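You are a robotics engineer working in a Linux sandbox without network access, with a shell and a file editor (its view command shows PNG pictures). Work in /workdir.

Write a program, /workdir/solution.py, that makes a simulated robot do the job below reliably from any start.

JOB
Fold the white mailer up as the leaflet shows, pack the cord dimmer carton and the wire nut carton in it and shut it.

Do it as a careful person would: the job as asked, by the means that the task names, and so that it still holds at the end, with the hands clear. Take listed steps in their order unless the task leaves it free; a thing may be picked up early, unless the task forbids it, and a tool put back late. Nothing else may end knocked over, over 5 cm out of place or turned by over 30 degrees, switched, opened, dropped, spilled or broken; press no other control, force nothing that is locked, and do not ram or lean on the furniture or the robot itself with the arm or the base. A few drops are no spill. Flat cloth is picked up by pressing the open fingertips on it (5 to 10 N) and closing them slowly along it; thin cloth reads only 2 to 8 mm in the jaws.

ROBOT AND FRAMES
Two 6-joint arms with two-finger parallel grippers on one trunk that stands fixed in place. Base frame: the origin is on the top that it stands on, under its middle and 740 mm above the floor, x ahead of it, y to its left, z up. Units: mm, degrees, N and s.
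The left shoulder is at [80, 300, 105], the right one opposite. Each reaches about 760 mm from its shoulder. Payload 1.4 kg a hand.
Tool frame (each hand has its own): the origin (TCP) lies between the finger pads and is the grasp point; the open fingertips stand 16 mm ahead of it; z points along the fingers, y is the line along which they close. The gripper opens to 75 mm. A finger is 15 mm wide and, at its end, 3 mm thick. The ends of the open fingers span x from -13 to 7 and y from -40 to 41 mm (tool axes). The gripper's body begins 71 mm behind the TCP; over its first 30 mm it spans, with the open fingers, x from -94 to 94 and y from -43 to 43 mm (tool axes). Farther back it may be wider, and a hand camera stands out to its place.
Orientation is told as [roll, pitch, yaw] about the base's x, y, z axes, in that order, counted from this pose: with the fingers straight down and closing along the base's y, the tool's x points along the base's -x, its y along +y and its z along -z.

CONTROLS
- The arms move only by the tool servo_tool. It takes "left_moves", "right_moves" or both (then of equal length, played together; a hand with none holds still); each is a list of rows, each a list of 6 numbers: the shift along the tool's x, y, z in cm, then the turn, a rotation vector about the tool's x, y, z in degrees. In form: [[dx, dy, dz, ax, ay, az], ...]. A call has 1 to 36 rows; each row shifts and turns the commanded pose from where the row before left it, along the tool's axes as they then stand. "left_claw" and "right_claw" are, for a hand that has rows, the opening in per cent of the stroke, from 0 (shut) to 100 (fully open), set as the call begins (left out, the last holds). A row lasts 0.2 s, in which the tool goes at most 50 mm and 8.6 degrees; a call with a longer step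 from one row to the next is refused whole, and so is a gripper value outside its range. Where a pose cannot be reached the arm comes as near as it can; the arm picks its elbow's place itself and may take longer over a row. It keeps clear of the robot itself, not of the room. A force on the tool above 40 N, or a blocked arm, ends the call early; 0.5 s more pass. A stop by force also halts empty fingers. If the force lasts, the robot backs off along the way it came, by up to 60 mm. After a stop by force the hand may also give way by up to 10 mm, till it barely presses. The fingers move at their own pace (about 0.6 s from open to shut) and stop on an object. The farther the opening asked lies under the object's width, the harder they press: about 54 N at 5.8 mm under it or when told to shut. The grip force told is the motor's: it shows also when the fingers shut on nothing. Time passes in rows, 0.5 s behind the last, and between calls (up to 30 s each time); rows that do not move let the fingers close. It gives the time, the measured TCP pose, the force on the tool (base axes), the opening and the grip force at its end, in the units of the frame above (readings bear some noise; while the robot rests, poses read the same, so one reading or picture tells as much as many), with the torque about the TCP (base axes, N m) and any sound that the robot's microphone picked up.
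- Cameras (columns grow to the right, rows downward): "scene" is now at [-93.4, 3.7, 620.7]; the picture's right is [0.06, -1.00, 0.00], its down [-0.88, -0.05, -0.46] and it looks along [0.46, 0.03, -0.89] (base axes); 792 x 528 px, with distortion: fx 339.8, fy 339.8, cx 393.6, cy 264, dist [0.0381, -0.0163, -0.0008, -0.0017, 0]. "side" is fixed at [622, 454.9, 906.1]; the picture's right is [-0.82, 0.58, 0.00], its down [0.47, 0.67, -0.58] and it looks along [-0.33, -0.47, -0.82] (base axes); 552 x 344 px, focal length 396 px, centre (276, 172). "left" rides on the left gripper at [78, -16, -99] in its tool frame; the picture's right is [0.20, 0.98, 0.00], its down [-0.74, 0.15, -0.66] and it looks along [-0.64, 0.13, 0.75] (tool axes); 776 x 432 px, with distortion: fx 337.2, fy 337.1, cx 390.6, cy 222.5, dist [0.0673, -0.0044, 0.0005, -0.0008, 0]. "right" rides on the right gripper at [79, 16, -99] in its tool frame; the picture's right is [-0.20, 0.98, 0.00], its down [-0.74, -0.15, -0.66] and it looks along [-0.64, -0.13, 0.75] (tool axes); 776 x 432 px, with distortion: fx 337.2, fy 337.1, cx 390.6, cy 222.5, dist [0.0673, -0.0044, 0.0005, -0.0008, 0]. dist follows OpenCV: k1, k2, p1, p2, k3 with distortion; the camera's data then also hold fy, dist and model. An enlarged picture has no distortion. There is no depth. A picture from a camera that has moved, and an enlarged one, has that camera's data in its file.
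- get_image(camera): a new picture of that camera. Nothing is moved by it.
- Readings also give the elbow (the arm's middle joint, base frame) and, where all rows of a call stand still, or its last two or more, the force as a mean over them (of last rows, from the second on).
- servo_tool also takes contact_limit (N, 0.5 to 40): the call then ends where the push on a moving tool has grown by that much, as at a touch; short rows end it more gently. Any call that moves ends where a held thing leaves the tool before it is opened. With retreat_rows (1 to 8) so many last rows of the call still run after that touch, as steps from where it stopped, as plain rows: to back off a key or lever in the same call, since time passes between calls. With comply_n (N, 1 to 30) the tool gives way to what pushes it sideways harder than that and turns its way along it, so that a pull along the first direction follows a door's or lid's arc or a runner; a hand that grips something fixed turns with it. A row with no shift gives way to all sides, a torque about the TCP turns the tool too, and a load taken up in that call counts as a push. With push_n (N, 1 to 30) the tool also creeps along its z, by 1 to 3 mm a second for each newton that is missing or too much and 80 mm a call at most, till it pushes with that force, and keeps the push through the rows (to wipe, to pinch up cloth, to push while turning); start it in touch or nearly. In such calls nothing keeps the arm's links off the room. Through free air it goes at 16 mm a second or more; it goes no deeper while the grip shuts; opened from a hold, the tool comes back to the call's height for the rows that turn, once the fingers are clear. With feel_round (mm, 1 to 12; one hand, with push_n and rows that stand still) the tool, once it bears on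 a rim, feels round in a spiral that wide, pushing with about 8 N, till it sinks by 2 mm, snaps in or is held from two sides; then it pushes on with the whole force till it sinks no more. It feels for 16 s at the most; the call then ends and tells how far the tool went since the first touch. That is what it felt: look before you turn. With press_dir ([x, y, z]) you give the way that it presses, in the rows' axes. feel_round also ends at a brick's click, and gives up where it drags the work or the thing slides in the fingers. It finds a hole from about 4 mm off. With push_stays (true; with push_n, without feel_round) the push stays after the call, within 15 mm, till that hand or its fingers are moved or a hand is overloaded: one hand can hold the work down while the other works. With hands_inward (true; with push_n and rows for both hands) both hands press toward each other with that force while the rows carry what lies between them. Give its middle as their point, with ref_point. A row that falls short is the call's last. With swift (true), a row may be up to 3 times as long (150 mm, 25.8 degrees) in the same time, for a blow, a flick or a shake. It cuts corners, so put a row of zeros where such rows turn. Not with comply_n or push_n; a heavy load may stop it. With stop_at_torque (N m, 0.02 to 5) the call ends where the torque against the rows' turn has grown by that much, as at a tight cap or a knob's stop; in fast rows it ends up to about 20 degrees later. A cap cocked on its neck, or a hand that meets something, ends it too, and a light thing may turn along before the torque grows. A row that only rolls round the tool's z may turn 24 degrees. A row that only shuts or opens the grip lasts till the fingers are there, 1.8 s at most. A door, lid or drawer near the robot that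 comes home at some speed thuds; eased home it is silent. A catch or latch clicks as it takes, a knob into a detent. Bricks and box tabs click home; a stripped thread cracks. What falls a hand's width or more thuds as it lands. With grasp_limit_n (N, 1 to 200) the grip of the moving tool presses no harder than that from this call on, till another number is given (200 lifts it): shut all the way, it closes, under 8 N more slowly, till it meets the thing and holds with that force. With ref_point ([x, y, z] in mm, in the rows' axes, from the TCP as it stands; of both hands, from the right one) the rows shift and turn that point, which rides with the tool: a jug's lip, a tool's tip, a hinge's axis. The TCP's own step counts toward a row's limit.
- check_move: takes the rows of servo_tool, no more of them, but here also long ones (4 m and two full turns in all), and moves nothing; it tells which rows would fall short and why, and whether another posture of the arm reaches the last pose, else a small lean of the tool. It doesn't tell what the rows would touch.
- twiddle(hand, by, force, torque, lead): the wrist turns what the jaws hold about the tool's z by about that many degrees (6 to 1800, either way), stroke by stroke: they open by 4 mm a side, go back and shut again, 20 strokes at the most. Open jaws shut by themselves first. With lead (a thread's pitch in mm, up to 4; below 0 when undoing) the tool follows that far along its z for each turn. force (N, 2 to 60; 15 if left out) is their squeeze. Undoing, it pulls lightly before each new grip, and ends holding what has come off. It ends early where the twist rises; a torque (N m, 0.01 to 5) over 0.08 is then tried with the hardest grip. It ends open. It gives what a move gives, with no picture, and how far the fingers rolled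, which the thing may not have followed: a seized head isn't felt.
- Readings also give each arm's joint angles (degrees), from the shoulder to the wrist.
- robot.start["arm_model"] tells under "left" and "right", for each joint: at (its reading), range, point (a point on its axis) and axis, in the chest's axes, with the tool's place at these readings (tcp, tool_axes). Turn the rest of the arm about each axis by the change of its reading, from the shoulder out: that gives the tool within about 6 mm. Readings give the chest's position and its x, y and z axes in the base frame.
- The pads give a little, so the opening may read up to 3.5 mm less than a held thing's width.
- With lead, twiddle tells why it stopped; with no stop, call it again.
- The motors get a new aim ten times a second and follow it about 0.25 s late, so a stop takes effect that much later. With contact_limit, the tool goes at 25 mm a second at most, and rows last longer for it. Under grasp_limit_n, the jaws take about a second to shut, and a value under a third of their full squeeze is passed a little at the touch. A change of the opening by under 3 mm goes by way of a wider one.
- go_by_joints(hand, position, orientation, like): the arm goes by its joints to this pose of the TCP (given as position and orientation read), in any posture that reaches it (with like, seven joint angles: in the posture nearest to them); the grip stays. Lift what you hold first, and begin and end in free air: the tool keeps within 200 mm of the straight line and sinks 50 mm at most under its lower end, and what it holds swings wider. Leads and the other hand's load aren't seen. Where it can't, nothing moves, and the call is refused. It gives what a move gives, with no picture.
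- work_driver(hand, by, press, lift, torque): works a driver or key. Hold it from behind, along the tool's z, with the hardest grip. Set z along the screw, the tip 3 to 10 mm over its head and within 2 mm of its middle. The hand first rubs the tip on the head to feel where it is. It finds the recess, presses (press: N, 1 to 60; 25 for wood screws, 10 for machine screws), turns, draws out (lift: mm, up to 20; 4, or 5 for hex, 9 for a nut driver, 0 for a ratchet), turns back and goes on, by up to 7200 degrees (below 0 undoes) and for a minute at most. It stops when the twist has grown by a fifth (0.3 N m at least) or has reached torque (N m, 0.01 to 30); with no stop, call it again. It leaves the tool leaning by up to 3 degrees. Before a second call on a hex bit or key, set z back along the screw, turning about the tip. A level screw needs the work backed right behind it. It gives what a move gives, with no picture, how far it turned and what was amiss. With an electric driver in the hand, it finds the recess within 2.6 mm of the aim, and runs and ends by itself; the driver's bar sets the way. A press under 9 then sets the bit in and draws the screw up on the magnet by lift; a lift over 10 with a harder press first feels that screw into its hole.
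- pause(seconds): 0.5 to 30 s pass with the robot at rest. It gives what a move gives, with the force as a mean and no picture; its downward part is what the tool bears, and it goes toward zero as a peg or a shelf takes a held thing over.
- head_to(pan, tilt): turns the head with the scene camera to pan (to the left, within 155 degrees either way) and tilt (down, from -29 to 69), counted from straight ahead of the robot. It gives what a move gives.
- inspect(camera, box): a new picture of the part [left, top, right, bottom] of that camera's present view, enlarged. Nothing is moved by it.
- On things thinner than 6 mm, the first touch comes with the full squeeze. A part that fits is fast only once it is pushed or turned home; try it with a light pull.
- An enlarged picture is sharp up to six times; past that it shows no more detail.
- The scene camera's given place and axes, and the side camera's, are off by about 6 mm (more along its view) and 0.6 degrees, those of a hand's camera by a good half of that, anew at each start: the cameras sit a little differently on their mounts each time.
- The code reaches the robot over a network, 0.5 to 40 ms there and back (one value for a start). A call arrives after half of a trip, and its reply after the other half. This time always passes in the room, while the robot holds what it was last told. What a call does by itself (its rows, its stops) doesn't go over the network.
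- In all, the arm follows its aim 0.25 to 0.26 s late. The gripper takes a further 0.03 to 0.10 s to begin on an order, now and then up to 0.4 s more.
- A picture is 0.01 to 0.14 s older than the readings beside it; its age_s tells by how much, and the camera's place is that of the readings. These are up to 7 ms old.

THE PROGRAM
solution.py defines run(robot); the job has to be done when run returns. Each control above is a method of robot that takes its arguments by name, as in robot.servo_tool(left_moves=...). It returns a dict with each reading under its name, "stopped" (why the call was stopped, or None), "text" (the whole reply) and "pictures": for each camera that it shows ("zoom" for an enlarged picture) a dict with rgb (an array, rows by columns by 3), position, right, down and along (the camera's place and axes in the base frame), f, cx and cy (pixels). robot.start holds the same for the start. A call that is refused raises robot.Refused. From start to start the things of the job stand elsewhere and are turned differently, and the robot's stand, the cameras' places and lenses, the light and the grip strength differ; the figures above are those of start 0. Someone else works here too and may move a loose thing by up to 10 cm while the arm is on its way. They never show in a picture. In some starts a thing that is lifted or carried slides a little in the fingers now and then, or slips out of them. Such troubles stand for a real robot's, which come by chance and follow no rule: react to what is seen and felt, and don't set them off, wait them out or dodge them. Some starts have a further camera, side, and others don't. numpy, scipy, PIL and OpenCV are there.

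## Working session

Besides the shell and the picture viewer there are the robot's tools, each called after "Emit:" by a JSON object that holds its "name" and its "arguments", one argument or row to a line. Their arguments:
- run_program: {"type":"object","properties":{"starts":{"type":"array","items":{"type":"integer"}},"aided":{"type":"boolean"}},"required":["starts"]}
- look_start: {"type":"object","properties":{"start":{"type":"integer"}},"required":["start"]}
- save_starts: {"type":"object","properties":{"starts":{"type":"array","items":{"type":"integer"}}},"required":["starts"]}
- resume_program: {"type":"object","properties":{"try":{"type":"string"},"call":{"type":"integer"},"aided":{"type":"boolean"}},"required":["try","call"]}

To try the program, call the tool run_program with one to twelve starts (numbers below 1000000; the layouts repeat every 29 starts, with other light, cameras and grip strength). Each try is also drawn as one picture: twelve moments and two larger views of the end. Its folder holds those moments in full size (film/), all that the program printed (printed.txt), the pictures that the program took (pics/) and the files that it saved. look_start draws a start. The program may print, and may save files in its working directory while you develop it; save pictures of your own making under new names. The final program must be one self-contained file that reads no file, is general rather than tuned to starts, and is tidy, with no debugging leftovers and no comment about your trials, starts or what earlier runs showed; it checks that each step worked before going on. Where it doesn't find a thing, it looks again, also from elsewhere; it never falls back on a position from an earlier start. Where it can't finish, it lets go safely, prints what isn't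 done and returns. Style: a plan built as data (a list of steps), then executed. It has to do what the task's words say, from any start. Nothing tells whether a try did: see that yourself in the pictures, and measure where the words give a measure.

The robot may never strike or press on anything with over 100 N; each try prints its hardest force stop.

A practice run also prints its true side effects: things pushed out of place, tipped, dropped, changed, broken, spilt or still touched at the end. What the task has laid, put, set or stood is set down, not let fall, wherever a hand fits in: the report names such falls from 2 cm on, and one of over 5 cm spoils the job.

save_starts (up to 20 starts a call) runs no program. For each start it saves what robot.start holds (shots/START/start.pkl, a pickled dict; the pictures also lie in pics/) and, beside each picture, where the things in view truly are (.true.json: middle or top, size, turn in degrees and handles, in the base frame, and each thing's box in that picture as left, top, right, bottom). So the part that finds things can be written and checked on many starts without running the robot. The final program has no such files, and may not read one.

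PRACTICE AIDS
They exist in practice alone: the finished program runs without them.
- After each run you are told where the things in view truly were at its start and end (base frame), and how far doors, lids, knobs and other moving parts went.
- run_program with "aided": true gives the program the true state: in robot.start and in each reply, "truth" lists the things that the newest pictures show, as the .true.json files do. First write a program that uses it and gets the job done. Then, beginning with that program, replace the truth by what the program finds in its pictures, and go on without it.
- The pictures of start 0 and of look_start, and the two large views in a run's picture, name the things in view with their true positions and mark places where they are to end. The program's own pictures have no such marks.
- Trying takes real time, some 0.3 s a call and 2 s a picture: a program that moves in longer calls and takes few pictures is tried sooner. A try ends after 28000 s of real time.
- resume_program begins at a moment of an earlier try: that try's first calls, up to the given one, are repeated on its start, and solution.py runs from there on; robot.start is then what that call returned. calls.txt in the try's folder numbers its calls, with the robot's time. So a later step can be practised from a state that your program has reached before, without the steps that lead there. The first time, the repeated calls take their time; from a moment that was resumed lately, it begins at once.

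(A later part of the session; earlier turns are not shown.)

```bash
cd /workdir; awk '/STEP 15/,/STEP 17/' runs/071_start36/log.txt | cut -c1-260 | head -90
```

```text
STEP 15 roll the left side wall in t=481.3
 486.1 job.reach({other: turn(apply(near, TIP l [  13 -250   61] lag[1 0 1] F1 w0.0 r [-100  132  120] lag[-1  2  0] F1 w50.0 M(284 -3 2 -181 t0) lefrea=88 lebaea=88 rifrea=88 ribaea=89 fr=84 ba=68
 488.2 job.go_both({other: holder(lean), hand l [  13 -240    8] lag[1 0 2] F1 w0.0 r [-90  69  99] lag[0 3 0] F1 w50.0 M(284 -3 2 -181 t0) 
 489.7 pinch(job, other, 'lid')               r [-90  68  99] lag[1 2 0] F2 w2.4 M(283 -3 2 -181 t0) 
 491.1 job.go(other, upright, raised(tipped,  r [-64  77 109] lag[-1  2 -2] F2 w2.4 M(283 -4 9 -181 t5) riou=4 ba=82
 492.6 job.go(hand, worker(197, 5, 48, -3, -1 l [  12 -203    3] lag[ 0 -6 -2] F9 w0.0 M(284 -8 8 -181 t4) 
 494.4 job.go(other, upright, job.arm[other]. r [-66  71 102] lag[ -7 -16  32] F19 w2.4 M(285 -7 2 -180 t0) lein=5 leto=5 leou=5 ba=80 li=5
 498.9 job.go(hand, *[worker(*k) for k in RAI l [ 12 -72 112] lag[ 0 -4  0] F2 w0.0 M(285 -7 2 -180 t0) lein=10 leto=12 leou=90
 500.1 job.go(hand, worker(*RAISE[-1], 50), w l [ 12 -93 101] lag[ 0 -2 -1] F1 w50.0 M(284 -7 2 -180 t0) leto=16 lefrea=92 lebaea=91
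 501.8 job.go(hand, *[worker(*k, 50) for k in l [  2 -68  66] lag[2 2 4] F3 w50.2 M(284 -7 2 -180 t0) lein=26 leto=62
 502.6 job.go(other, job.arm[other].loaded(ho r [-51  69 103] lag[-14 -10  22] F17 w2.4 M(282 -4 2 -181 t0) lein=24 leto=65 ba=86
 504.4 job.go(hand, *[worker(*k, 50) for k in l [-10 -65  25] lag[-1  1  3] F2 w50.2 M(282 -4 2 -181 t0) lein=42 leto=95 lefrea=90
 505.4 job.go(hand, worker(59, 20, 0, 41, 9,  l [-11 -75  23] lag[-2  0  3] F2 w32.1 M(282 -4 2 -181 t0) lein=59
 506.6 job.go(hand, worker(80, 21, 0, 39, 9,  l [-10 -86  24] lag[-1 -1  3] F4 w8.6 M(281 -4 2 -181 t0) lein=111 leto=70
 507.5 job.grip(hand, 0, 8, 2)                l [-10 -86  24] lag[-1 -1  3] F4 w8.6 M(281 -4 2 -181 t0) 
 508.9 job.go(hand, worker(80, 10, 0, 39, 9,  l [-11 -88  19] lag[-2 -3  9] F28 w8.6 M(282 -4 2 -181 t0) 
 510.1 job.go(hand, worker(80, 14, 0, 39, 9,  l [ -8 -86  14] lag[ 1 -1  0] F1 w29.7 M(282 -3 2 -181 t0) 
 511.3 job.go(hand, backed(job.goal(hand), 80 l [ 41 -85  76] lag[0 0 0] F1 w29.7 M(282 -3 2 -181 t0) 
 514.6 job.go(hand, on_top(100), width=0)     l [  1 -83 100] lag[1 0 0] F2 w0.0 M(282 -3 2 -181 t0) 
 516.0 job.go(hand, on_top(69), on_top(66), j l [  3 -84  65] lag[-18  -5  14] F25 w0.0 M(282 -3 2 -181 t0) lein=108
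 518.4 job.go(other, holder(90), holder(83),  r [-64  67 106] lag[1 1 0] F3 w2.4 M(282 -3 2 -181 t0) ba=81
 519.8 job.grip(other, 44)                    r [-65  67 105] lag[ 0  1 -1] F1 w44.3 M(282 -3 2 -181 t0) 
 520.9 job.go(other, backed(holder(85), 73))  r [-62 136 131] lag[1 2 0] F2 w44.3 M(282 -3 2 -181 t0) 
 522.0 job.go(hand, on_top(66), on_top(100))  l [  2 -86  99] lag[ 2 -2 -1] F1 w0.0 M(282 -2 2 -181 t0) 
 523.3 self.go(hand, T, width=max(self.width( l [  6 -87  98] lag[ 3 -1 -1] F1 w25.9 M(282 -2 2 -181 t0) 
 524.9 self.go(hand, next((way for way in way l [ 26 -88 165] lag[ 2 -2 -1] F0 w25.9 M(282 -2 2 -181 t0) 
 525.6 self.go(hand, T, width=max(self.width( r [-62 137 130] lag[ 0  1 -1] F1 w52.1 M(282 -2 2 -181 t0) 
 527.1 self.go(hand, next((way for way in way r [-63 137 191] lag[-1  1  0] F2 w52.1 M(282 -2 2 -181 t0) 
 530.2 self.park()                            l [  10 -305  150] lag[ 1 -1  0] F1 w25.9 r [ -1 296 147] lag[-1  0 -3] F2 w52.1 M(282 -2 2 -181 t0) 
  SAY roll the left side wall in: the tab did not click into its slot; trying again
  LOOK cpu2.3 box(271.7 -2.9 178.9) err(0.2 -0.1 0.2) lein=101/108 leto=78/70
 535.8 job.reach({other: turn(apply(near, TIP l [  13 -250   61] lag[1 0 1] F1 w0.0 r [-69 132 128] lag[ 1  2 -1] F1 w49.7 M(282 -2 2 -181 t0) 
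 537.8 job.go_both({other: holder(lean), hand l [  12 -240    7] lag[0 0 1] F1 w0.0 r [-65  66 107] lag[1 0 1] F2 w49.7 M(282 -2 2 -181 t0) 
 539.3 pinch(job, other, 'lid')               r [-66  66 106] lag[0 0 1] F1 w2.2 M(281 -2 2 -181 t0) 
 540.3 job.go(other, upright, raised(tipped,  r [-64  76 109] lag[-1  1 -1] F1 w2.2 M(281 -4 9 -182 t5) riou=4
 541.8 job.go(hand, worker(197, 5, 48, -3, -1 l [  14 -197    6] lag[2 0 1] F1 w0.0 M(281 -4 9 -182 t5) 
 543.5 job.go(other, upright, job.arm[other]. r [-66  69 101] lag[ -7 -18  32] F18 w2.2 M(281 -4 5 -182 t4) li=7
 548.1 job.go(hand, *[worker(*k) for k in RAI l [ 13 -68 111] lag[ 1  0 -1] F1 w0.0 M(281 -4 5 -182 t4) 
 549.2 job.go(hand, worker(*RAISE[-1], 50), w l [ 13 -90 102] lag[1 1 0] F1 w50.0 M(281 -4 5 -182 t4) 
 551.0 job.go(hand, *[worker(*k, 50) for k in l [  2 -70  63] lag[2 0 1] F2 w50.0 M(281 -4 5 -182 t4) 
 551.7 job.go(other, job.arm[other].loaded(ho r [-48  69 104] lag[-12 -10  23] F15 w2.2 M(281 -4 2 -181 t0) ba=90
 553.5 job.go(hand, *[worker(*k, 50) for k in l [ -7 -66  22] lag[2 0 0] F1 w50.0 M(280 -4 2 -181 t0) 
 554.4 job.go(hand, worker(59, 20, 0, 41, 9,  l [ -9 -75  19] lag[ 0  0 -1] F1 w32.1 M(280 -4 2 -181 t0) lein=92 leto=66 leou=88
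 555.7 job.go(hand, worker(80, 21, 0, 39, 9,  l [-10 -85  20] lag[-1  0 -1] F2 w8.4 M(280 -4 3 -181 t1) lein=113
 556.6 job.grip(hand, 0, 8, 2)                l [ -9 -85  20] lag[ 0  0 -1] F1 w8.9 M(280 -4 3 -181 t1) 
 557.9 job.go(hand, worker(80, 10, 0, 39, 9,  l [-10 -85  15] lag[-1  0  5] F14 w9.2 M(281 -4 2 -182 t0) lein=102 leto=78
 558.7 job.go(hand, worker(80, 14, 0, 39, 9,  l [ -8 -87  13] lag[ 1 -2 -1] F1 w30.2 M(280 -4 2 -182 t0) 
 559.8 job.go(hand, backed(job.goal(hand), 80 l [ 43 -85  74] lag[ 2  0 -2] F1 w30.2 M(280 -4 2 -181 t0) 
 563.1 job.go(hand, on_top(100), width=0)     l [  2 -83 101] lag[2 1 1] F1 w0.0 M(280 -4 2 -181 t0) 
   TEXT heard: click
 564.5 job.go(hand, on_top(69), on_top(66), j l [  4 -82  64] lag[-17  -2  14] F21 w0.0 M(280 -4 2 -181 t0) lein=90 leto=90
 566.8 job.go(other, holder(90), holder(83),  r [-62  67 107] lag[2 1 1] F9 w2.2 M(280 -4 2 -181 t0) ba=84
 568.2 job.grip(other, 44)                    r [-64  66 106] lag[1 0 0] F1 w44.0 M(280 -4 2 -181 t0) 
 569.3 job.go(other, backed(holder(85), 73))  r [-64 135 128] lag[-1  0 -3] F1 w44.0 M(280 -4 2 -181 t0) 
 570.5 job.go(hand, on_top(66), on_top(100))  l [  0 -85 100] lag[ 0 -1  0] F1 w0.0 M(280 -4 2 -181 t0) 
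 573.3 job.park()                             l [  11 -304  151] lag[ 3 -1  1] F1 w0.0 r [ -2 298 150] lag[2 1 0] F2 w44.0 M(280 -4 2 -181 t0) 
  LOOK cpu2.0 box(270.3 -4.6 179.0) err(-0.4 -0.4 0.3) lein=92/90
STEP 16 roll the right side wall in t=573.3
 578.6 job.reach({other: turn(apply(near, TIP l [ -66 -131  128] lag[ 2 -1 -1] F1 w50.0 r [ 12 253  58] lag[ 0  3 -2] F2 w0.0 M(280 -4 2 -181 t0) lein=90 leto=90 leou=90 lefrea=89 lebaea=89 rifrea=88 ribaea=89 fr=85 ba=84
 580.6 job.go_both({other: holder(lean), hand l [-65 -67 106] lag[ 0 -1  0] F2 w50.0 r [ 12 242   6] lag[0 2 0] F0 w0.0 M(280 -4 2 -181 t0) 
 582.1 pinch(job, other, 'lid')               l [-65 -66 105] lag[0 0 0] F1 w2.2 M(281 -4 2 -181 t0) 
 583.3 job.go(other, upright, raised(tipped,  l [-64 -77 108] lag[-2 -1 -2] F2 w2.2 M(281 -2 9 -181 t5) 
 584.8 job.go(hand, worker(197, 5, 48, -3, -1 r [ 11 200   3] lag[-1  3 -2] F3 w0.0 M(282 2 8 -181 t4) 
 586.6 job.go(other, upright, job.arm[other]. l [-63 -70 101] lag[-5 18 31] F19 w2.2 M(282 0 2 -181 t1) riin=4 rito=5 riou=7
 591.1 job.go(hand, *[worker(*k) for k in RAI r [ 13  72 109] lag[ 1  4 -3] F1 w0.0 M(282 0 4 -181 t2) riin=11 rito=13 riou=90
 592.3 job.go(hand, worker(*RAISE[-1], 50), w r [ 11  93 100] lag[-1  3 -2] F1 w49.7 M(282 -1 3 -181 t2) rito=18
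 594.0 job.go(hand, *[worker(*k, 50) for k in r [ 1 67 63] lag[ 1 -3  1] F3 w50.0 M(282 -1 4 -181 t2) rito=83
 594.8 job.go(other, job.arm[other].loaded(ho l [-48 -69 102] lag[-12  10  21] F12 w2.2 M(282 -1 2 -181 t0) 
 596.5 job.go(hand, *[worker(*k, 50) for k in r [-12  62  24] lag[-3 -4  2] F1 w50.0 M(282 -1 2 -181 t0) riin=40 rito=97 ba=91
 598.1 job.go(hand, worker(59, 20, 0, 41, 9,  r [-12  72  22] lag[-3 -3  2] F2 w32.4 M(282 -1 2 -181 t0) riin=57
 598.9 job.go(hand, worker(80, 21, 0, 39, 9,  r [-11  84  23] lag[-2 -1  2] F3 w8.4 M(280 -2 3 -181 t1) riin=112 rito=68
 599.8 job.grip(hand, 0, 8, 2)                r [-11  84  23] lag[-2 -1  2] F2 w8.9 M(280 -2 3 -181 t1) 
   TEXT heard: click
 601.7 job.go(hand, worker(80, 10, 0, 39, 9,  r [-13  85  15] lag[-4  0  5] F7 w9.5 M(280 -2 2 -180 t0) riin=98 rito=82
 602.9 job.go(hand, worker(80, 14, 0, 39, 9,  r [-10  88  14] lag[-1  3  0] F1 w30.5 M(280 -2 2 -181 t0) 
 604.1 job.go(hand, backed(job.goal(hand), 80 r [41 86 74] lag[ 0  1 -2] F0 w30.5 M(280 -2 2 -181 t0) 
 607.4 job.go(hand, on_top(100), width=0)     r [ -1  85 100] lag[-1  1  0] F1 w0.0 M(280 -2 2 -181 t0) 
 608.8 job.go(hand, on_top(69), on_top(66), j r [ 2 83 64] lag[-19   4  13] F24 w0.0 M(280 -2 2 -181 t0) riin=88 rito=91
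 611.3 job.go(other, holder(90), holder(83),  l [-62 -67 106] lag[ 2 -1  0] F2 w2.2 M(280 -2 2 -181 t0) 
 612.8 job.grip(other, 44)                    l [-63 -66 105] lag[1 0 0] F0 w44.0 M(280 -2 2 -181 t0) 
 614.0 job.go(other, backed(holder(85), 73))  l [ -63 -134  130] lag[ 0  1 -1] F2 w44.0 M(280 -2 2 -181 t0) ba=85
 615.1 job.go(hand, on_top(66), on_top(100))  r [-1 83 97] lag[-1  0 -3] F1 w0.0 M(280 -3 2 -181 t0) 
 618.0 job.park()                             l [   6 -304  149] lag[ 1  0 -1] F1 w44.0 r [ -7 296 150] lag[-2  0  0] F1 w0.0 M(280 -3 2 -181 t0) 
  LOOK cpu2.4 box(270.5 -3.9 179.3) err(-0.6 -0.1 0.5) 
STEP 17 pack the cord dimmer carton t=618.0
```

```bash
cd /workdir; awk '/STEP 22/,0' runs/071_start36/log.txt | cut -c1-220 | head -90
```

```text
STEP 22 fold the flap t=737.6
 741.8 job.reach({other: at(111, 95), hand: a l [-77 -92 220] lag[1 0 1] F1 w43.5 r [ -1 110  95] lag[-1  1 -1] F2 w0.0 M(283 -2 2 -180 t0) lein=91 leto=88 riin=88 leou=90 lefrea=89 rito=92 lebaea=89 riou=90 rifrea=89 ri
 743.7 job.go(other, at(86, 70), at(86, 66))  r [-3 86 68] lag[-3  1  1] F2 w0.0 M(283 -2 2 -180 t0) 
 744.6 job.go(other, job.arm[other].loaded(at r [-2 89 64] lag[  1 -29  26] F20 w0.0 M(283 -2 3 -180 t1) 
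 745.6 job.go('left', first)                  l [-73 -49 195] lag[ 2 -1  1] F3 w43.5 M(283 -2 2 -180 t1) 
 747.1 pinch(job, 'left', 'flap')             l [-73 -49 194] lag[ 1 -1  0] F1 w2.2 M(283 -2 2 -180 t1) 
 752.8 job.go('left', *[at(*knot) for knot in l [-33 -48 185] lag[ 0  0 -1] F2 w2.2 M(283 -3 2 -180 t1) li=7 fl=43
 753.9 release(job, 'left', 30, 50)           l [-33 -48 185] lag[ 1  0 -1] F0 w30.0 M(283 -3 2 -180 t0) fl=39
 754.9 release(job, 'left', 30, 50)           l [-15 -91 205] lag[1 0 1] F1 w30.0 M(283 -3 2 -180 t0) 
 756.2 job.go(other, at(86, 66), at(111, 95)) r [ -1 111  95] lag[ 0  1 -1] F0 w0.0 M(283 -3 2 -180 t0) 
 759.1 job.park()                             l [   5 -300  151] lag[-1  2  1] F1 w30.0 r [  0 296 150] lag[-1 -1  0] F2 w0.0 M(283 -3 2 -180 t0) 
  LOOK cpu1.7 box(273.2 -3.4 179.7) err(-0.2 -0.7 -0.0) ba=88/84 li=-1/6 fl=47/39
STEP 23 shut the lid t=759.1
 763.6 job.reach({other: at(111, 95), hand: a l [ -65 -134  220] lag[-1  1  0] F1 w50.2 r [ -2 112  96] lag[-2  2  0] F1 w0.0 M(283 -3 2 -180 t0) lein=92 leto=88 riin=88 leou=90 lefrea=89 rito=92 lebaea=89 riou=90 rifrea
 765.5 job.go(other, at(86, 70), at(86, 66))  r [-1 87 69] lag[0 3 2] F1 w0.0 M(283 -3 2 -180 t0) 
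 766.5 job.go(other, job.arm[other].loaded(at r [ -4 120  40] lag[-1  2  2] F1 w0.0 M(283 -3 2 -180 t0) 
 768.2 job.go('left', behind, touch)          l [-55 -35 210] lag[-1  0  3] F3 w50.0 M(283 -3 2 -180 t0) 
 769.4 if job.steer({'left': [T for A, B in z l [-42 -35 204] lag[-2  0  3] F2 w50.0 M(283 -3 2 -180 t0) li=11 fl=45
 770.5 if job.steer({'left': [T for A, B in z l [-26 -35 192] lag[-3  1  3] F1 w50.0 M(283 -3 2 -180 t0) li=15 fl=57
 771.6 if job.steer({'left': [T for A, B in z l [-16 -36 181] lag[-4  0  3] F3 w50.0 M(283 -3 2 -180 t0) ba=89 fl=63
 772.8 if job.steer({'left': [T for A, B in z l [ -4 -36 167] lag[-3 -1  3] F3 w50.0 M(283 -3 2 -180 t0) ba=91 li=19 fl=74
 773.9 if job.steer({'left': [T for A, B in z l [  6 -36 151] lag[ 0 -2  2] F4 w50.0 M(283 -3 2 -180 t0) li=28 fl=81
 775.1 if job.steer({'left': [T for A, B in z l [ 10 -36 136] lag[ 3 -4  3] F5 w50.2 M(283 -3 2 -180 t0) li=34 fl=89
   MOVED cord dimmer carton [279.0, -6.0, 12.0] [291.0, -10.0, 12.0] 87.0 0
   MOVED wire nut carton [281.0, -3.0, 30.0] [294.0, -8.0, 30.0] 87.0 0
 776.2 if job.steer({'left': [T for A, B in z l [ 11 -35 117] lag[ 3 -3  1] F3 w50.2 M(297 -7 2 -184 t0) li=47 fl=82
 777.0 if job.steer({'left': [T for A, B in z l [ 12 -35 113] lag[ 3 -3  2] F3 w50.2 M(298 -7 2 -184 t0) 
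 778.7 job.go('left', *[lead @ on_flap(lid, f l [ 21 -35  81] lag[ 0 -3  2] F3 w50.2 M(305 -10 2 -186 t0) li=72 fl=58
 779.6 job.go('left', on_lid(72, 12, 50), on_ l [ 24 -35  75] lag[-3  0  2] F2 w50.2 M(305 -10 2 -186 t0) li=79 fl=46
 780.6 job.go('left', on_lid(90, -5), width=6 l [ 28 -35  72] lag[-7  0  4] F6 w62.1 M(306 -10 2 -186 t0) li=85 fl=34
 781.3 job.go('left', job.arm['left'].loaded( l [ 28 -34  70] lag[-8 -3  6] F12 w62.1 M(306 -10 2 -186 t0) fl=21
 791.8 job.wait(10)                           M(306 -10 2 -186 t0) 
 794.0 job.go('left', on_lid(90, -5), raised( l [ 30 -35  92] lag[-5  0 -1] F2 w62.1 M(305 -10 2 -186 t0) li=72 fl=34
 795.1 job.go('left', raised(on_lid(90, 10),  l [ 34 -35 120] lag[0 0 0] F1 w62.1 M(304 -9 2 -185 t0) li=57 fl=37
 796.5 job.go(other, at(86, 66), at(111, 95)) r [ -1 110  95] lag[-1  0 -1] F1 w0.0 M(304 -3 2 -185 t0) 
 799.3 job.park()                             l [   7 -304  149] lag[ 2 -1 -1] F1 w62.1 r [  0 296 152] lag[-2 -1  2] F0 w0.0 M(305 -3 2 -185 t0) 
  LOOK cpu2.2 box(294.8 -4.2 175.1) err(0.1 0.0 0.4) li=47/57 fl=57/38
  SAY shut the lid: the lid stands at only 47 degrees; trying again
  LOOK cpu1.9 box(294.7 -4.2 175.1) err(0.2 0.1 0.4) li=50/57 fl=41/38
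 809.1 job.reach({other: at(111, 95), hand: a l [ 64 -97 121] lag[ 1  1 -2] F2 w44.0 r [  0 111  97] lag[0 1 1] F1 w0.0 M(305 -3 2 -185 t0) 
 811.0 job.go(other, at(86, 70), at(86, 66))  r [-1 85 67] lag[0 1 0] F1 w0.0 M(305 -3 2 -185 t0) li=53
 811.9 job.go(other, job.arm[other].loaded(at r [-1 90 63] lag[  0 -29  26] F23 w0.0 M(304 -3 2 -185 t0) 
 812.9 job.go('left', first)                  l [ 63 -50 126] lag[ 1 -2  3] F3 w44.0 M(305 -3 2 -185 t0) lewi=97
 814.2 pinch(job, 'left', 'flap')             l [ 62 -49 124] lag[ 0 -1  2] F2 w2.2 M(304 -3 2 -185 t0) lewi=91 li=50 fl=44
 816.8 job.go('left', *[at(*knot) for knot in l [ 36 -49 152] lag[ 0 -1 -1] F4 w1.9 M(304 -3 2 -184 t0) ba=85 li=41
 817.9 release(job, 'left', 30, 50)           l [ 37 -49 153] lag[ 0 -1  0] F1 w30.0 M(304 -3 2 -184 t0) 
 818.9 release(job, 'left', 30, 50)           l [ 37 -99 153] lag[-1 -1  0] F1 w30.0 M(304 -3 2 -184 t0) 
 820.3 job.go(other, at(86, 66), at(111, 95)) r [ -2 111  94] lag[-2  1 -2] F1 w0.0 M(304 -3 2 -184 t0) 
 825.8 job.park()                             l [  49 -301  150] lag[-1  0  0] F2 w30.0 r [ -1 298 150] lag[0 1 0] F1 w0.0 M(304 -3 2 -184 t0) 
  LOOK cpu1.7 box(295.0 -3.8 175.6) err(-1.0 -0.4 -0.1) leto=90/87 li=38/41
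 830.6 job.reach({other: at(111, 95), hand: a l [  21 -133  184] lag[0 2 0] F1 w50.0 r [ -1 113  97] lag[-1  3  1] F1 w0.0 M(304 -3 2 -184 t0) 
 832.6 job.go(other, at(86, 70), at(86, 66))  r [-2 86 69] lag[-2  2  2] F1 w0.0 M(304 -3 2 -184 t0) 
 833.5 job.go(other, job.arm[other].loaded(at r [-2 93 60] lag[  0 -26  23] F22 w0.0 M(304 -3 2 -184 t0) 
 835.1 job.go('left', behind, touch)          l [ 20 -36 167] lag[ 0 -1  0] F2 w50.0 M(304 -3 2 -184 t0) 
 836.2 if job.steer({'left': [T for A, B in z l [  5 -35 177] lag[0 0 1] F2 w50.0 M(304 -3 2 -184 t0) 
 837.4 if job.steer({'left': [T for A, B in z l [-10 -35 184] lag[-1  0  0] F1 w50.0 M(304 -3 2 -184 t0) 
 838.5 if job.steer({'left': [T for A, B in z l [-24 -35 194] lag[-1  0  1] F2 w50.0 M(304 -3 2 -184 t0) 
 839.8 if job.steer({'left': [T for A, B in z l [-22 -36 189] lag[-1  0  1] F1 w50.0 M(304 -3 2 -184 t0) 
 840.9 if job.steer({'left': [T for A, B in z l [-11 -37 177] lag[-1 -2  2] F2 w50.0 M(304 -3 2 -184 t0) 
 842.1 if job.steer({'left': [T for A, B in z l [ -2 -34 162] lag[ 0 -1  2] F1 w50.0 M(304 -2 2 -184 t0) 
 843.2 if job.steer({'left': [T for A, B in z l [  6 -36 145] lag[ 1 -2  1] F1 w50.0 M(304 -2 2 -184 t0) li=50 fl=46
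 844.3 if job.steer({'left': [T for A, B in z l [ 11 -36 130] lag[ 4 -3  1] F2 w50.2 M(304 -2 2 -184 t0) li=59
 845.5 if job.steer({'left': [T for A, B in z l [ 15 -36 111] lag[ 8 -4 -1] F3 w50.2 M(304 -2 2 -184 t0) li=72 fl=48
 846.2 if job.steer({'left': [T for A, B in z l [ 13 -36 113] lag[ 9 -5 -1] F3 w50.2 M(304 -2 2 -184 t0) 
 847.0 if job.steer({'left': [T for A, B in z l [ 12 -34 114] lag[ 9 -5  0] F3 w50.2 M(304 -2 2 -184 t0) 
 848.7 job.go('left', *[lead @ on_flap(lid, f l [ 21 -34  81] lag[ 5 -4  0] F6 w50.0 M(304 -2 2 -185 t0) li=90 fl=35
 849.9 job.go('left', on_lid(72, 12, 50), on_ l [ 28 -35  74] lag[0 0 1] F1 w50.0 M(304 -2 2 -185 t0) fl=37
 850.8 job.go('left', on_lid(90, -5), width=6 l [ 31 -36  71] lag[-3 -1  3] F9 w62.1 M(304 -2 2 -185 t0) fl=28
 851.5 job.go('left', job.arm['left'].loaded( l [ 31 -35  69] lag[-5 -5  6] F11 w62.1 M(304 -2 2 -185 t0) fl=20
 862.1 job.wait(10)                           M(304 -2 2 -185 t0) fl=15
 864.0 job.go('left', on_lid(90, -5), raised( l [ 34 -36  92] lag[-1 -1 -1] F1 w62.1 M(304 -2 2 -184 t0) li=73 fl=35
 865.2 job.go('left', raised(on_lid(90, 10),  l [ 35 -36 120] lag[ 1 -1  1] F2 w62.1 M(304 -2 2 -184 t0) li=63
 866.6 job.go(other, at(86, 66), at(111, 95)) r [  0 111  95] lag[ 0  2 -1] F1 w0.0 M(304 -2 2 -184 t0) 
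 869.6 job.park()                             l [  48 -303  150] lag[ 0 -2  0] F1 w62.1 r [  1 298 150] lag[-1  1  0] F2 w0.0 M(304 -1 2 -185 t0) 
  LOOK cpu2.1 box(294.3 -2.3 175.0) err(-0.3 0.2 0.3) leto=90/87 ba=90/85 li=51/63 fl=40/36
  SAY shut the lid: the lid stands at only 51 degrees; trying again
  LOOK cpu2.1 box(294.3 -2.4 175.0) err(-0.3 0.2 0.3) leto=90/87 rito=97/91 lewi=88/91 ba=88/85 li=53/63 fl=41/36
 879.7 job.reach({other: at(111, 95), hand: a l [ 55 -99 126] lag[-1 -1  0] F1 w44.0 r [  0 110  97] lag[1 0 1] F1 w0.0 M(304 -1 2 -185 t0) 
 881.5 job.go(other, at(86, 70), at(86, 66))  r [ 0 84 68] lag[0 0 1] F2 w0.0 M(304 -1 2 -185 t0) li=56
 882.5 job.go(other, job.arm[other].loaded(at r [ 0 88 61] lag[  1 -31  24] F22 w0.0 M(304 -1 2 -185 t0) 
 883.5 job.go('left', first)                  l [ 54 -51 127] lag[-1 -3  1] F2 w44.0 M(304 -1 2 -185 t0) lewi=98
 885.0 pinch(job, 'left', 'flap')             l [ 53 -51 126] lag[-2 -3  0] F1 w1.9 M(304 -1 2 -185 t0) lewi=91 li=54 fl=42
 887.8 job.go('left', *[at(*knot) for knot in l [ 24 -49 158] lag[ 0 -1 -1] F2 w1.9 M(304 -1 2 -185 t1) li=38
 888.9 release(job, 'left', 30, 50)           l [ 25 -49 160] lag[ 1 -1  1] F1 w30.0 M(304 -1 2 -185 t0) lewi=93
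 889.9 release(job, 'left', 30, 50)           l [ 23 -99 162] lag[-2 -1  2] F2 w30.0 M(304 -1 2 -185 t0) lewi=91
 891.3 job.go(other, at(86, 66), at(111, 95)) r [  0 109  93] lag[ 0 -1 -3] F2 w0.0 M(304 -1 2 -185 t0) 
 896.4 job.park()                             l [  50 -298  153] lag[-1  1  3] F1 w30.0 r [ -3 300 150] lag[-1  2  0] F1 w0.0 M(304 -1 2 -185 t0) 
  LOOK cpu1.6 box(294.3 -2.3 174.7) err(-0.4 0.2 -0.0) leto=90/86 rito=97/91 rifrea=87/89 lewi=87/91
 901.1 job.reach({other: at(111, 95), hand: a l [   6 -136  196] lag[-3 -1  4] F0 w50.0 r [ -2 112  95] lag[-2  2  0] F1 w0.0 M(304 -1 2 -185 t0) 
 901.8 ANCHOR                                 l [   9 -135  191] lag[0 0 0] F1 w50.0 M(304 -1 2 -185 t0) 
```

```bash
cd /workdir; for s in 41 49 56; do echo == $s; grep -B3 -A3 "passed its limit" runs/071_start$s/log.txt | cut -c1-230; done
```

```text
== 41
STEP 8 raise the front wall and the back wall t=231.8
 235.6 job.reach({'right': raised(hold, 50),  l [117  65  55] lag[ 0  1 -1] F1 w30.0 r [-175 -110   53] lag[0 0 0] F1 w9.5 M(276 1 2 27 t0) fr=5
 237.7 job.go_both({'right': raised(hold, 7), l [115  65  21] lag[ 0  1 -1] F1 w30.0 r [-175 -109   11] lag[0 1 1] F1 w9.5 M(276 1 2 27 t0) 
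   TEXT stopped in row 3 (right hand): the force on the tool passed its limit at 40 N (the readings are from after the stop); the commanded pose is now the measured one
 240.7 job.go_both({'right': raised(hold, -8) l [114  65  16] lag[0 0 1] F1 w30.0 r [-182 -110    2] lag[-7  0  7] F32 w9.5 M(276 1 2 27 t0) 
 242.0 job.go('left', wedge(106, -0.5), mm=5) l [101  64  16] lag[ 5 -1  1] F12 w30.0 M(276 1 2 27 t0) 
 243.4 job.go('left', wall(first), mm=6)      l [83 65 20] lag[ 5 -1 -4] F4 w30.2 M(275 2 8 27 t4) 
--
 456.8 job.go(other, backed(hold, 10), hold)  l [   0 -182    5] lag[ 0 -2  2] F11 w65.9 M(282 -2 2 -178 t0) 
 457.5 job.go(other, job.arm[other].loaded(ho l [   3 -184    1] lag[-9  8  6] F21 w65.9 M(282 -2 2 -178 t0) 
 458.4 job.go(hand, at(first))                r [ 70 117  34] lag[2 2 0] F1 w48.1 M(282 -2 2 -178 t0) 
   TEXT stopped in row 1 (left hand): the force on the tool passed its limit at 40 N (the readings are from after the stop); the commanded pose is now the measured one
 461.5 job.play({hand: [at(a) for a in np.lin l [   5 -185    0] lag[-7  7  4] F26 w65.9 r [ 54 119  34] lag[ 9  3 -2] F5 w1.9 M(272 -1 3 -181 t1) rifrea=21 leou=-4
 465.5 job.play({hand: [at(a) for a in np.lin r [46 50 35] lag[ 8 -6 -2] F7 w1.9 M(272 -2 3 -181 t1) rifrea=151 ba=67
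 474.0 job.wait(8)                            M(272 -2 3 -181 t1) 
== 49
 365.4 job.go(other, backed(hold, 10), hold)  r [  1 181   5] lag[1 1 2] F12 w65.5 M(295 -7 2 -181 t0) 
 366.2 job.go(other, job.arm[other].loaded(ho r [  4 184   2] lag[-8 -7  7] F24 w65.5 M(295 -7 2 -181 t0) 
 367.1 job.go(hand, at(first))                l [  67 -117   34] lag[ 1 -1  0] F1 w48.3 M(295 -7 2 -181 t0) 
   TEXT stopped in row 1 (right hand): the force on the tool passed its limit at 40 N (the readings are from after the stop); the commanded pose is now the measured one
 370.1 job.play({hand: [at(a) for a in np.lin l [  51 -117   35] lag[ 7  0 -1] F2 w2.1 r [  5 184   0] lag[-7 -7  5] F27 w65.5 M(288 -7 2 -180 t0) fr=86 lefrea=20
 374.1 job.play({hand: [at(a) for a in np.lin l [ 42 -55  37] lag[5 2 0] F2 w2.1 M(289 -7 5 -180 t1) lefrea=149 riou=-5
 382.6 job.wait(8)                            M(290 -7 5 -180 t1) 
== 56
STEP 8 raise the front wall and the back wall t=225.7
 230.0 job.reach({'right': raised(hold, 50),  l [117  66  55] lag[ 0  1 -1] F2 w30.4 r [-174 -111   52] lag[ 1 -1 -1] F1 w10.4 M(268 2 2 27 t0) fr=5
 231.8 job.go_both({'right': raised(hold, 7), l [114  66  21] lag[0 1 0] F1 w30.4 r [-174 -111   10] lag[ 1 -1  0] F2 w10.4 M(268 2 2 27 t0) 
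   TEXT stopped in row 3 (right hand): the force on the tool passed its limit at 42 N (the readings are from after the stop); the commanded pose is now the measured one
 234.6 job.go_both({'right': raised(hold, -8) l [114  66  16] lag[-1  1  1] F1 w30.4 r [-178 -111    2] lag[-3 -1  7] F37 w10.4 M(268 2 2 27 t0) 
 236.0 job.go('left', wedge(106, -0.5), mm=5) l [98 63 16] lag[ 2 -2  1] F3 w30.4 M(268 2 3 27 t1) 
 237.3 job.go('left', wall(first), mm=6)      l [84 64 20] lag[ 5 -2 -4] F4 w30.4 M(267 2 8 27 t5) 
--
 385.9 job.go(other, backed(hold, 10), hold)  r [  3 182   6] lag[3 2 3] F14 w65.8 M(287 -1 2 -180 t0) 
 386.7 job.go(other, job.arm[other].loaded(ho r [  5 185   2] lag[-7 -6  7] F23 w65.8 M(287 -1 2 -180 t0) 
 387.6 job.go(hand, at(first))                l [  66 -115   33] lag[ 0  1 -1] F1 w48.1 M(287 -1 2 -180 t0) 
   TEXT stopped in row 1 (right hand): the force on the tool passed its limit at 40 N (the readings are from after the stop); the commanded pose is now the measured one
 390.7 job.play({hand: [at(a) for a in np.lin l [  52 -115   36] lag[ 7  1 -1] F1 w2.1 r [  7 185   1] lag[-5 -6  6] F33 w65.8 M(280 -1 4 -178 t0) riou=-3 fr=87 lefrea=20
 394.8 job.play({hand: [at(a) for a in np.lin l [ 46 -56  35] lag[ 8  1 -2] F3 w2.1 M(280 -1 3 -178 t1) lefrea=150
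 403.3 job.wait(8)                            M(280 -1 3 -178 t1) 
```

```bash
cd /workdir; awk '/STEP 21/,/STEP 22/' runs/071_start38/log.txt | cut -c1-210; grep -h "job.go(other, job.arm\[other\].loaded(at" -B1 runs/071_start*/log.txt | grep -v "^--" | cut -c47-90 | paste - - | head -50
```

```text
STEP 21 fold the right wing square t=674.4
 678.5 job.reach({other: at(111, 95), hand: a l [   2 -111   97] lag[ 2 -1  1] F1 w0.0 r [-66 135 122] lag[0 0 0] F2 w74.8 M(259 -3 2 -179 t0) rifrea=89 riin=88 rito=92 riou=90 fr=86 ribaea=89 ba=84 lefrea=89 r
 680.5 job.go(other, at(86, 70), at(86, 66))  l [  1 -87  68] lag[ 2 -2  1] F1 w0.0 M(259 -3 2 -179 t0) 
 681.5 job.go(other, job.arm[other].loaded(at l [   1 -121   39] lag[ 2 -2  1] F1 w0.0 M(259 -3 2 -179 t0) 
   MOVED cord dimmer carton [254.0, 0.0, 12.0] [251.0, 29.0, 12.0] -86.0 0
   MOVED wire nut carton [256.0, -4.0, 30.0] [254.0, 25.0, 30.0] 93.0 0
 683.8 job.go(hand, astride(50), mm=10)       r [-65  50 121] lag[1 0 0] F2 w74.8 M(256 26 2 -176 t0) riwi=91
 685.3 job.grip(hand, 0)                      r [-66  50 122] lag[0 0 0] F1 w0.0 M(267 26 2 -169 t0) riwi=76
 687.6 job.go(hand, astride(135), width=min(j r [-64 135 122] lag[2 0 0] F0 w17.0 M(262 26 2 -172 t0) riwi=61
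   MOVED cord dimmer carton [256.0, 29.0, 12.0] [258.0, 1.0, 12.0] -82.0 0
   MOVED wire nut carton [259.0, 25.0, 30.0] [260.0, -2.0, 30.0] 97.0 0
 688.9 job.go(other, at(86, 66), at(111, 95)) l [   0 -111   96] lag[ 1 -1  0] F1 w0.0 M(264 -3 2 -172 t0) 
 691.8 job.park()                             l [ -18 -301  153] lag[ 2 -1  3] F1 w0.0 r [ -8 300 150] lag[2 0 0] F0 w17.0 M(264 -3 2 -172 t0) 
  LOOK cpu1.2 box(260.0 0.3 -172.1) err(-0.1 -0.1 -0.3) 
  SAY fold the right wing square: the right wing stands at only 61 degrees; trying again
  LOOK cpu1.2 box(260.0 0.3 -172.1) err(-0.1 -0.1 -0.3) 
 696.6 job.reach({hand: backed(T, 50)}, {hand l [ 60 -27  87] lag[ 3 -2  0] F1 w32.0 M(264 -3 2 -172 t0) 
 698.2 job.go(hand, T)                        l [ 56 -28  37] lag[ 2 -3  1] F1 w32.0 M(264 -3 2 -172 t0) 
 699.5 pinch(job, hand, 'front wall')         l [ 55 -28  37] lag[ 2 -3  1] F2 w2.5 M(262 -3 2 -172 t0) 
 700.6 job.play({hand: [K @ grip for K in pat l [ 44 -36  38] lag[ 2 -2  0] F3 w2.2 M(269 -1 2 -180 t0) 
 701.8 release(job, hand, 32, 60)             l [ 56 -28  37] lag[ 2 -2  0] F1 w32.2 M(268 -1 2 -180 t0) 
 702.9 release(job, hand, 32, 60)             l [ 59 -27  96] lag[ 2 -1 -1] F2 w32.2 M(268 -1 2 -180 t0) 
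 705.2 job.park()                             l [  -4 -299  152] lag[ 1 -1  2] F1 w32.2 M(268 -1 2 -180 t0) 
  LOOK cpu1.0 box(264.6 1.8 -179.7) err(-0.7 0.4 0.1) 
 709.0 job.reach({other: at(111, 95), hand: a l [   1 -112   96] lag[ 1 -2  0] F1 w0.0 r [-63 134 122] lag[ 1 -1  0] F1 w75.0 M(268 -1 2 -180 t0) 
 710.9 job.go(other, at(86, 70), at(86, 66))  l [  1 -85  68] lag[ 2 -1  1] F1 w0.0 M(268 -1 2 -180 t0) 
 711.8 job.go(other, job.arm[other].loaded(at l [  1 -92  62] lag[ 3 27 24] F21 w0.0 M(268 -1 2 -180 t0) 
 714.1 job.go(hand, astride(50), mm=10)       r [-62  51 122] lag[1 1 0] F1 w75.0 M(269 -1 3 -180 t1) riwi=127
 715.6 job.grip(hand, 0)                      r [-61  50 123] lag[2 0 1] F3 w5.8 M(268 -1 2 -180 t0) riwi=172
 717.9 job.go(hand, astride(135), width=min(j r [-63 134 121] lag[ 0 -1  0] F1 w22.8 M(268 -1 2 -180 t0) riwi=90
 719.2 job.go(other, at(86, 66), at(111, 95)) l [   1 -111   95] lag[ 1 -2  0] F0 w0.0 M(268 -2 2 -180 t0) 
 722.3 job.park()                             l [  -7 -299  151] lag[ 0 -1  1] F1 w0.0 r [ -2 301 151] lag[ 2 -1  1] F2 w22.8 M(268 -2 2 -180 t0) 
  LOOK cpu1.3 box(264.4 1.3 -179.7) err(-0.5 -0.1 0.1) 
STEP 22 fold the flap t=722.3
r [ 0 85 68] lag[0 0 2] F3 w0.0 M(270 1 2 -1	r [ 1 87 63] lag[  3 -31  25] F23 w0.0 M(270
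l [  0 -86  69] lag[ 1 -1  3] F1 w0.0 M(270 	l [  0 -93  61] lag[ 3 25 23] F21 w0.0 M(270
r [ 0 84 68] lag[ 1 -1  2] F3 w0.0 M(270 1 2	r [ 0 86 65] lag[  3 -32  27] F22 w0.0 M(270
r [ 0 83 68] lag[ 1 -1  2] F3 w0.0 M(270 1 2	r [ 0 86 63] lag[  3 -32  25] F21 w0.0 M(270
r [-2 86 67] lag[-2  2  0] F1 w0.0 M(283 -2 	r [-1 91 62] lag[  1 -27  24] F22 w0.0 M(283
l [  0 -86  69] lag[ 1 -1  2] F1 w0.0 M(283 	l [  1 -90  63] lag[ 4 28 25] F22 w0.0 M(283
r [-3 86 68] lag[-3  1  1] F2 w0.0 M(283 -2 	r [-2 89 64] lag[  1 -29  26] F20 w0.0 M(283
r [-1 87 69] lag[0 3 2] F1 w0.0 M(283 -3 2 -	r [ -4 120  40] lag[-1  2  2] F1 w0.0 M(283 
r [-1 85 67] lag[0 1 0] F1 w0.0 M(305 -3 2 -	r [-1 90 63] lag[  0 -29  26] F23 w0.0 M(304
r [-2 86 69] lag[-2  2  2] F1 w0.0 M(304 -3 	r [-2 93 60] lag[  0 -26  23] F22 w0.0 M(304
r [ 0 84 68] lag[0 0 1] F2 w0.0 M(304 -1 2 -	r [ 0 88 61] lag[  1 -31  24] F22 w0.0 M(304
r [ 0 86 67] lag[1 1 1] F1 w0.0 M(304 -1 2 -	r [ 2 89 63] lag[  3 -31  26] F23 w0.0 M(304
r [-1 84 68] lag[0 0 1] F6 w0.0 M(259 -4 2 -	r [ 1 88 63] lag[  3 -30  25] F22 w0.0 M(259
l [  1 -87  68] lag[ 2 -2  1] F1 w0.0 M(259 	l [   1 -121   39] lag[ 2 -2  1] F1 w0.0 M(2
l [  1 -85  68] lag[ 2 -1  1] F1 w0.0 M(268 	l [  1 -92  62] lag[ 3 27 24] F21 w0.0 M(268
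r [ 1 84 68] lag[2 0 1] F3 w0.0 M(268 -2 2 -	r [ 3 87 63] lag[  5 -32  25] F23 w0.0 M(268
r [ 1 84 68] lag[ 2 -1  1] F2 w0.0 M(268 -2 	r [ 2 88 63] lag[  4 -31  25] F21 w0.0 M(268
r [ 0 85 69] lag[0 0 2] F2 w0.0 M(292 0 2 -1	r [ 0 88 65] lag[  2 -30  27] F22 w0.0 M(292
l [ -1 -85  68] lag[0 0 2] F1 w0.0 M(292 0 2	l [ -1 -90  63] lag[ 2 28 25] F21 w0.0 M(292
r [ 0 85 69] lag[1 0 2] F2 w0.0 M(292 0 2 -1	r [ 1 88 64] lag[  4 -30  27] F24 w0.0 M(292
r [ 0 85 69] lag[1 0 2] F2 w0.0 M(292 0 2 -1	r [ 2 88 64] lag[  4 -30  26] F23 w0.0 M(292
r [ 0 84 68] lag[ 0 -1  1] F2 w0.0 M(288 2 2	r [ 0 88 63] lag[  1 -31  26] F22 w0.0 M(288
l [ -1 -85  69] lag[0 0 2] F1 w0.0 M(288 2 2	l [  0 -90  63] lag[ 3 28 25] F22 w0.0 M(288
r [-1 85 69] lag[-1  0  2] F4 w0.0 M(288 2 2	r [-1 89 65] lag[  1 -30  28] F20 w0.0 M(288
r [ 0 83 68] lag[ 0 -2  1] F4 w0.0 M(287 1 2	r [ 1 88 63] lag[  2 -31  25] F23 w0.0 M(287
r [ 0 84 69] lag[ 1 -1  2] F3 w0.0 M(262 2 2	r [ 1 88 63] lag[  2 -31  26] F22 w0.0 M(262
l [  0 -84  68] lag[0 1 2] F2 w0.0 M(262 2 2	l [  0 -87  63] lag[ 3 31 25] F23 w0.0 M(262
r [ 0 84 69] lag[ 0 -1  2] F3 w0.0 M(262 2 2	r [ 1 86 64] lag[  2 -33  26] F22 w0.0 M(262
r [ 0 83 69] lag[ 0 -1  2] F3 w0.0 M(262 2 2	r [ 1 87 63] lag[  2 -32  26] F23 w0.0 M(262
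r [-1 84 68] lag[ 0 -1  1] F1 w0.0 M(291 -4 	r [-1 91 61] lag[  2 -27  24] F23 w0.0 M(291
l [  1 -85  69] lag[1 0 2] F1 w0.0 M(291 -3 	l [  1 -90  63] lag[ 3 28 25] F23 w0.0 M(291
r [ 0 84 69] lag[0 0 2] F1 w0.0 M(291 -3 2 -	r [ 0 88 63] lag[  3 -30  26] F23 w0.0 M(291
r [-1 86 69] lag[0 1 2] F0 w0.0 M(291 -3 2 -	r [-1 91 62] lag[  2 -27  25] F22 w0.0 M(291
r [-1 85 68] lag[0 0 1] F2 w0.0 M(274 0 2 -1	r [-1 89 64] lag[  1 -29  26] F21 w0.0 M(274
l [  0 -84  68] lag[1 0 1] F2 w0.0 M(274 0 2	l [  1 -87  63] lag[ 3 31 26] F23 w0.0 M(274
r [ 0 84 69] lag[ 0 -1  2] F2 w0.0 M(274 0 2	r [ 0 88 63] lag[  2 -30  26] F23 w0.0 M(274
r [ 0 84 69] lag[1 0 2] F2 w0.0 M(274 0 2 -1	r [ 0 88 63] lag[  2 -31  26] F22 w0.0 M(274
r [ 0 84 68] lag[ 1 -1  2] F1 w0.0 M(284 -1 	r [ 1 88 64] lag[  3 -31  27] F21 w0.0 M(284
l [ -1 -84  68] lag[-1  0  1] F2 w0.0 M(284 	l [ -2 -89  63] lag[ 2 28 25] F20 w0.0 M(284
r [ 0 84 68] lag[0 0 2] F4 w0.0 M(284 0 2 -1	r [ 2 88 63] lag[  3 -31  26] F22 w0.0 M(284
r [ 0 83 68] lag[ 0 -2  1] F3 w0.0 M(284 0 2	r [ 0 87 64] lag[  2 -32  27] F21 w0.0 M(284
```

```bash
cd /workdir; grep -B4 -A4 "MOVED cord dimmer carton \[128" runs/071_start36/log.txt | cut -c1-220; for s in 35 57; do echo == $s; grep -B5 -A8 "left the tool; the" runs/071_start$s/log.txt | cut -c1-200 | head -24; done; grep -h "MOVED" runs/06[69]_start*/log.txt runs/071_start*/log.txt | awk '{print}' | wc -l
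```

```text
  74.6 job.reach({hand: raised(place @ grip,  l [ 54 383  62] lag[-1  1  2] F1 w75.1 M(182 76 2 20 t0) 
  SPOT left cord (array([120., 433.,   0.]), 137) (array([120., 428.,   9.]), 136.0)
  76.2 job.go(hand, raised(place @ grip, 35), l [ 56 386   9] lag[-1  2  4] F1 w75.1 M(182 76 2 20 t0) 
  79.1 job.grip(hand, 0, 22)                  l [ 56 385   8] lag[-1  2  3] F1 w49.1 M(182 76 2 20 t0) 
   MOVED cord dimmer carton [128.0, 428.0, 9.0] [140.0, 444.0, 9.0] 164.0 0
  82.0 job.play({hand: [lifted] + way + line( l [ 59 385   7] lag[-1 -1  3] F13 w49.1 M(182 76 2 20 t0) 
  83.3 job.grip(hand, 75)                     l [ 56 380   6] lag[-4 -6  2] F14 w73.4 M(182 76 2 20 t0) 
  84.3 job.go(hand, raised(goal, 55))         l [ 59 386  58] lag[-1  1 -2] F1 w75.1 M(182 76 2 20 t0) 
STEP 4 make room by the wire nut carton t=84.3
== 35
 564.9 job.go(hand, raised(place @ grip, 35), l [  69 -613    6] lag[0 0 1] F1 w75.0 M(268 0 2 -180 t0) 
 567.5 job.grip(hand, 0, 22)                  l [  69 -613    5] lag[0 0 0] F2 w49.0 M(268 0 2 -180 t0) 
   MOVED cord dimmer carton [197.0, 613.0, 9.0] [256.0, 251.0, 34.0] -89.0 1
 570.8 job.play({hand: [lifted] + max(ways, k l [  13 -248   30] lag[1 2 0] F1 w49.0 M(268 0 2 -180 t0) 
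   MOVED cord dimmer carton [256.0, 251.0, 34.0] [256.0, 192.0, 9.0] -90.0 0
   TEXT stopped in row 10 (left hand): the held thing left the tool; the commanded pose is now the measured one
 574.1 job.go(hand, beside, over, raised(insi l [ 11 -72  85] lag[0 0 0] F1 w23.1 M(268 0 2 -180 t0) 
 575.0 self.go(hand, T, width=max(self.width( l [ 11 -72  86] lag[ 0 -1  1] F1 w31.6 M(268 0 2 -180 t0) 
 576.6 self.go(hand, next((way for way in way l [ 12 -73 157] lag[ 1 -1  2] F1 w31.6 M(268 0 2 -180 t0) 
 578.5 self.park()                            l [ -10 -300  152] lag[ 1 -2  2] F1 w31.6 M(268 0 2 -180 t0) 
  SAY pack the cord dimmer carton: stopped in row 10 (left hand): the held thing left the tool; the commanded pose is now the measured one; trying again
  LOOK cpu1.0 box(259.9 1.8 -179.9) err(-0.6 -0.9 -0.5) 
  SPOT scene cord (array([250., 198.,   0.]), -92) (array([245., 193.,   9.]), -90.0)
 581.6 job.reach({hand: raised(place @ grip,  l [   9 -199   62] lag[ 0 -3  2] F0 w75.0 M(268 0 2 -180 t0) 
  SPOT left cord (array([247., 188.,   0.]), -90) (array([245., 193.,   9.]), -90.0)
 583.1 job.go(hand, raised(place @ grip, 35), l [  13 -187    9] lag[ 0 -1  4] F1 w75.0 M(268 0 2 -180 t0) 
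 585.6 job.grip(hand, 0, 22)                  l [  13 -187    8] lag[ 1 -1  3] F1 w49.0 M(268 0 2 -180 t0) 
   MOVED cord dimmer carton [255.0, 192.0, 9.0] [256.0, 255.0, 32.0] -90.0 0
 586.8 job.play({hand: [lifted] + max(ways, k l [  13 -251   32] lag[ 1 -1  2] F2 w49.0 M(268 0 2 -180 t0) 
== 57
  79.5 job.reach({hand: raised(place @ grip,  r [  61 -314   60] lag[0 0 0] F0 w75.0 M(248 207 2 -32 t0) 
  SPOT right wire (array([128., -86.,   0.]), -135) (array([131., -85.,   9.]), -134.0)
  81.0 job.go(hand, raised(place @ grip, 35), r [  60 -314    6] lag[ 0 -1  1] F0 w75.0 M(248 207 2 -32 t0) 
  83.5 job.grip(hand, 0, 22)                  r [  60 -314    6] lag[ 0 -1  1] F1 w46.8 M(248 207 2 -32 t0) 
   MOVED wire nut carton [136.0, -90.0, 9.0] [238.0, -162.0, 9.0] -127.0 0
   TEXT stopped in row 11 (right hand): the held thing left the tool; the commanded pose is now the measured one
  87.9 job.play({hand: [lifted] + way + line( r [ 219 -453   16] lag[0 0 0] F1 w20.2 M(248 207 2 -32 t0) 
  88.9 self.go(hand, T, width=max(self.width( r [ 219 -453   16] lag[0 0 0] F1 w28.3 M(248 207 2 -32 t0) 
  90.4 self.go(hand, next((way for way in way r [ 218 -453   84] lag[-1  0 -2] F1 w28.3 M(248 207 2 -32 t0) 
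  91.8 self.park()                            r [ 291 -421  149] lag[-2  1 -1] F1 w28.3 M(248 207 2 -32 t0) 
  SAY make room by the wire nut carton: stopped in row 11 (right hand): the held thing left the tool; the commanded pose is now the measured one; trying again
  LOOK cpu1.7 box(238.5 210.6 -31.7) err(-0.0 0.0 0.0) 
  SPOT scene wire (array([ 228., -160.,    0.]), -126) (array([ 230., -158.,    9.]), -127.0)
  96.2 job.reach({hand: raised(place @ grip,  r [ 187 -320   59] lag[ 1  1 -1] F1 w75.0 M(248 207 2 -32 t0) 
  SPOT right wire (array([ 230., -158.,    0.]), -126) (array([ 230., -158.,    9.]), -127.0)
  97.8 job.go(hand, raised(place @ grip, 35), r [ 187 -317    5] lag[1 0 0] F1 w75.0 M(248 207 2 -32 t0) 
 100.3 job.grip(hand, 0, 22)                  r [ 187 -317    5] lag[1 0 0] F1 w46.8 M(248 207 2 -32 t0) 
   MOVED wire nut carton [238.0, -162.0, 9.0] [197.0, -293.0, 9.0] -121.0 0
 104.3 job.play({hand: [lifted] + way + line( r [ 223 -451    5] lag[1 1 1] F6 w46.8 M(248 207 2 -32 t0) 
139
```

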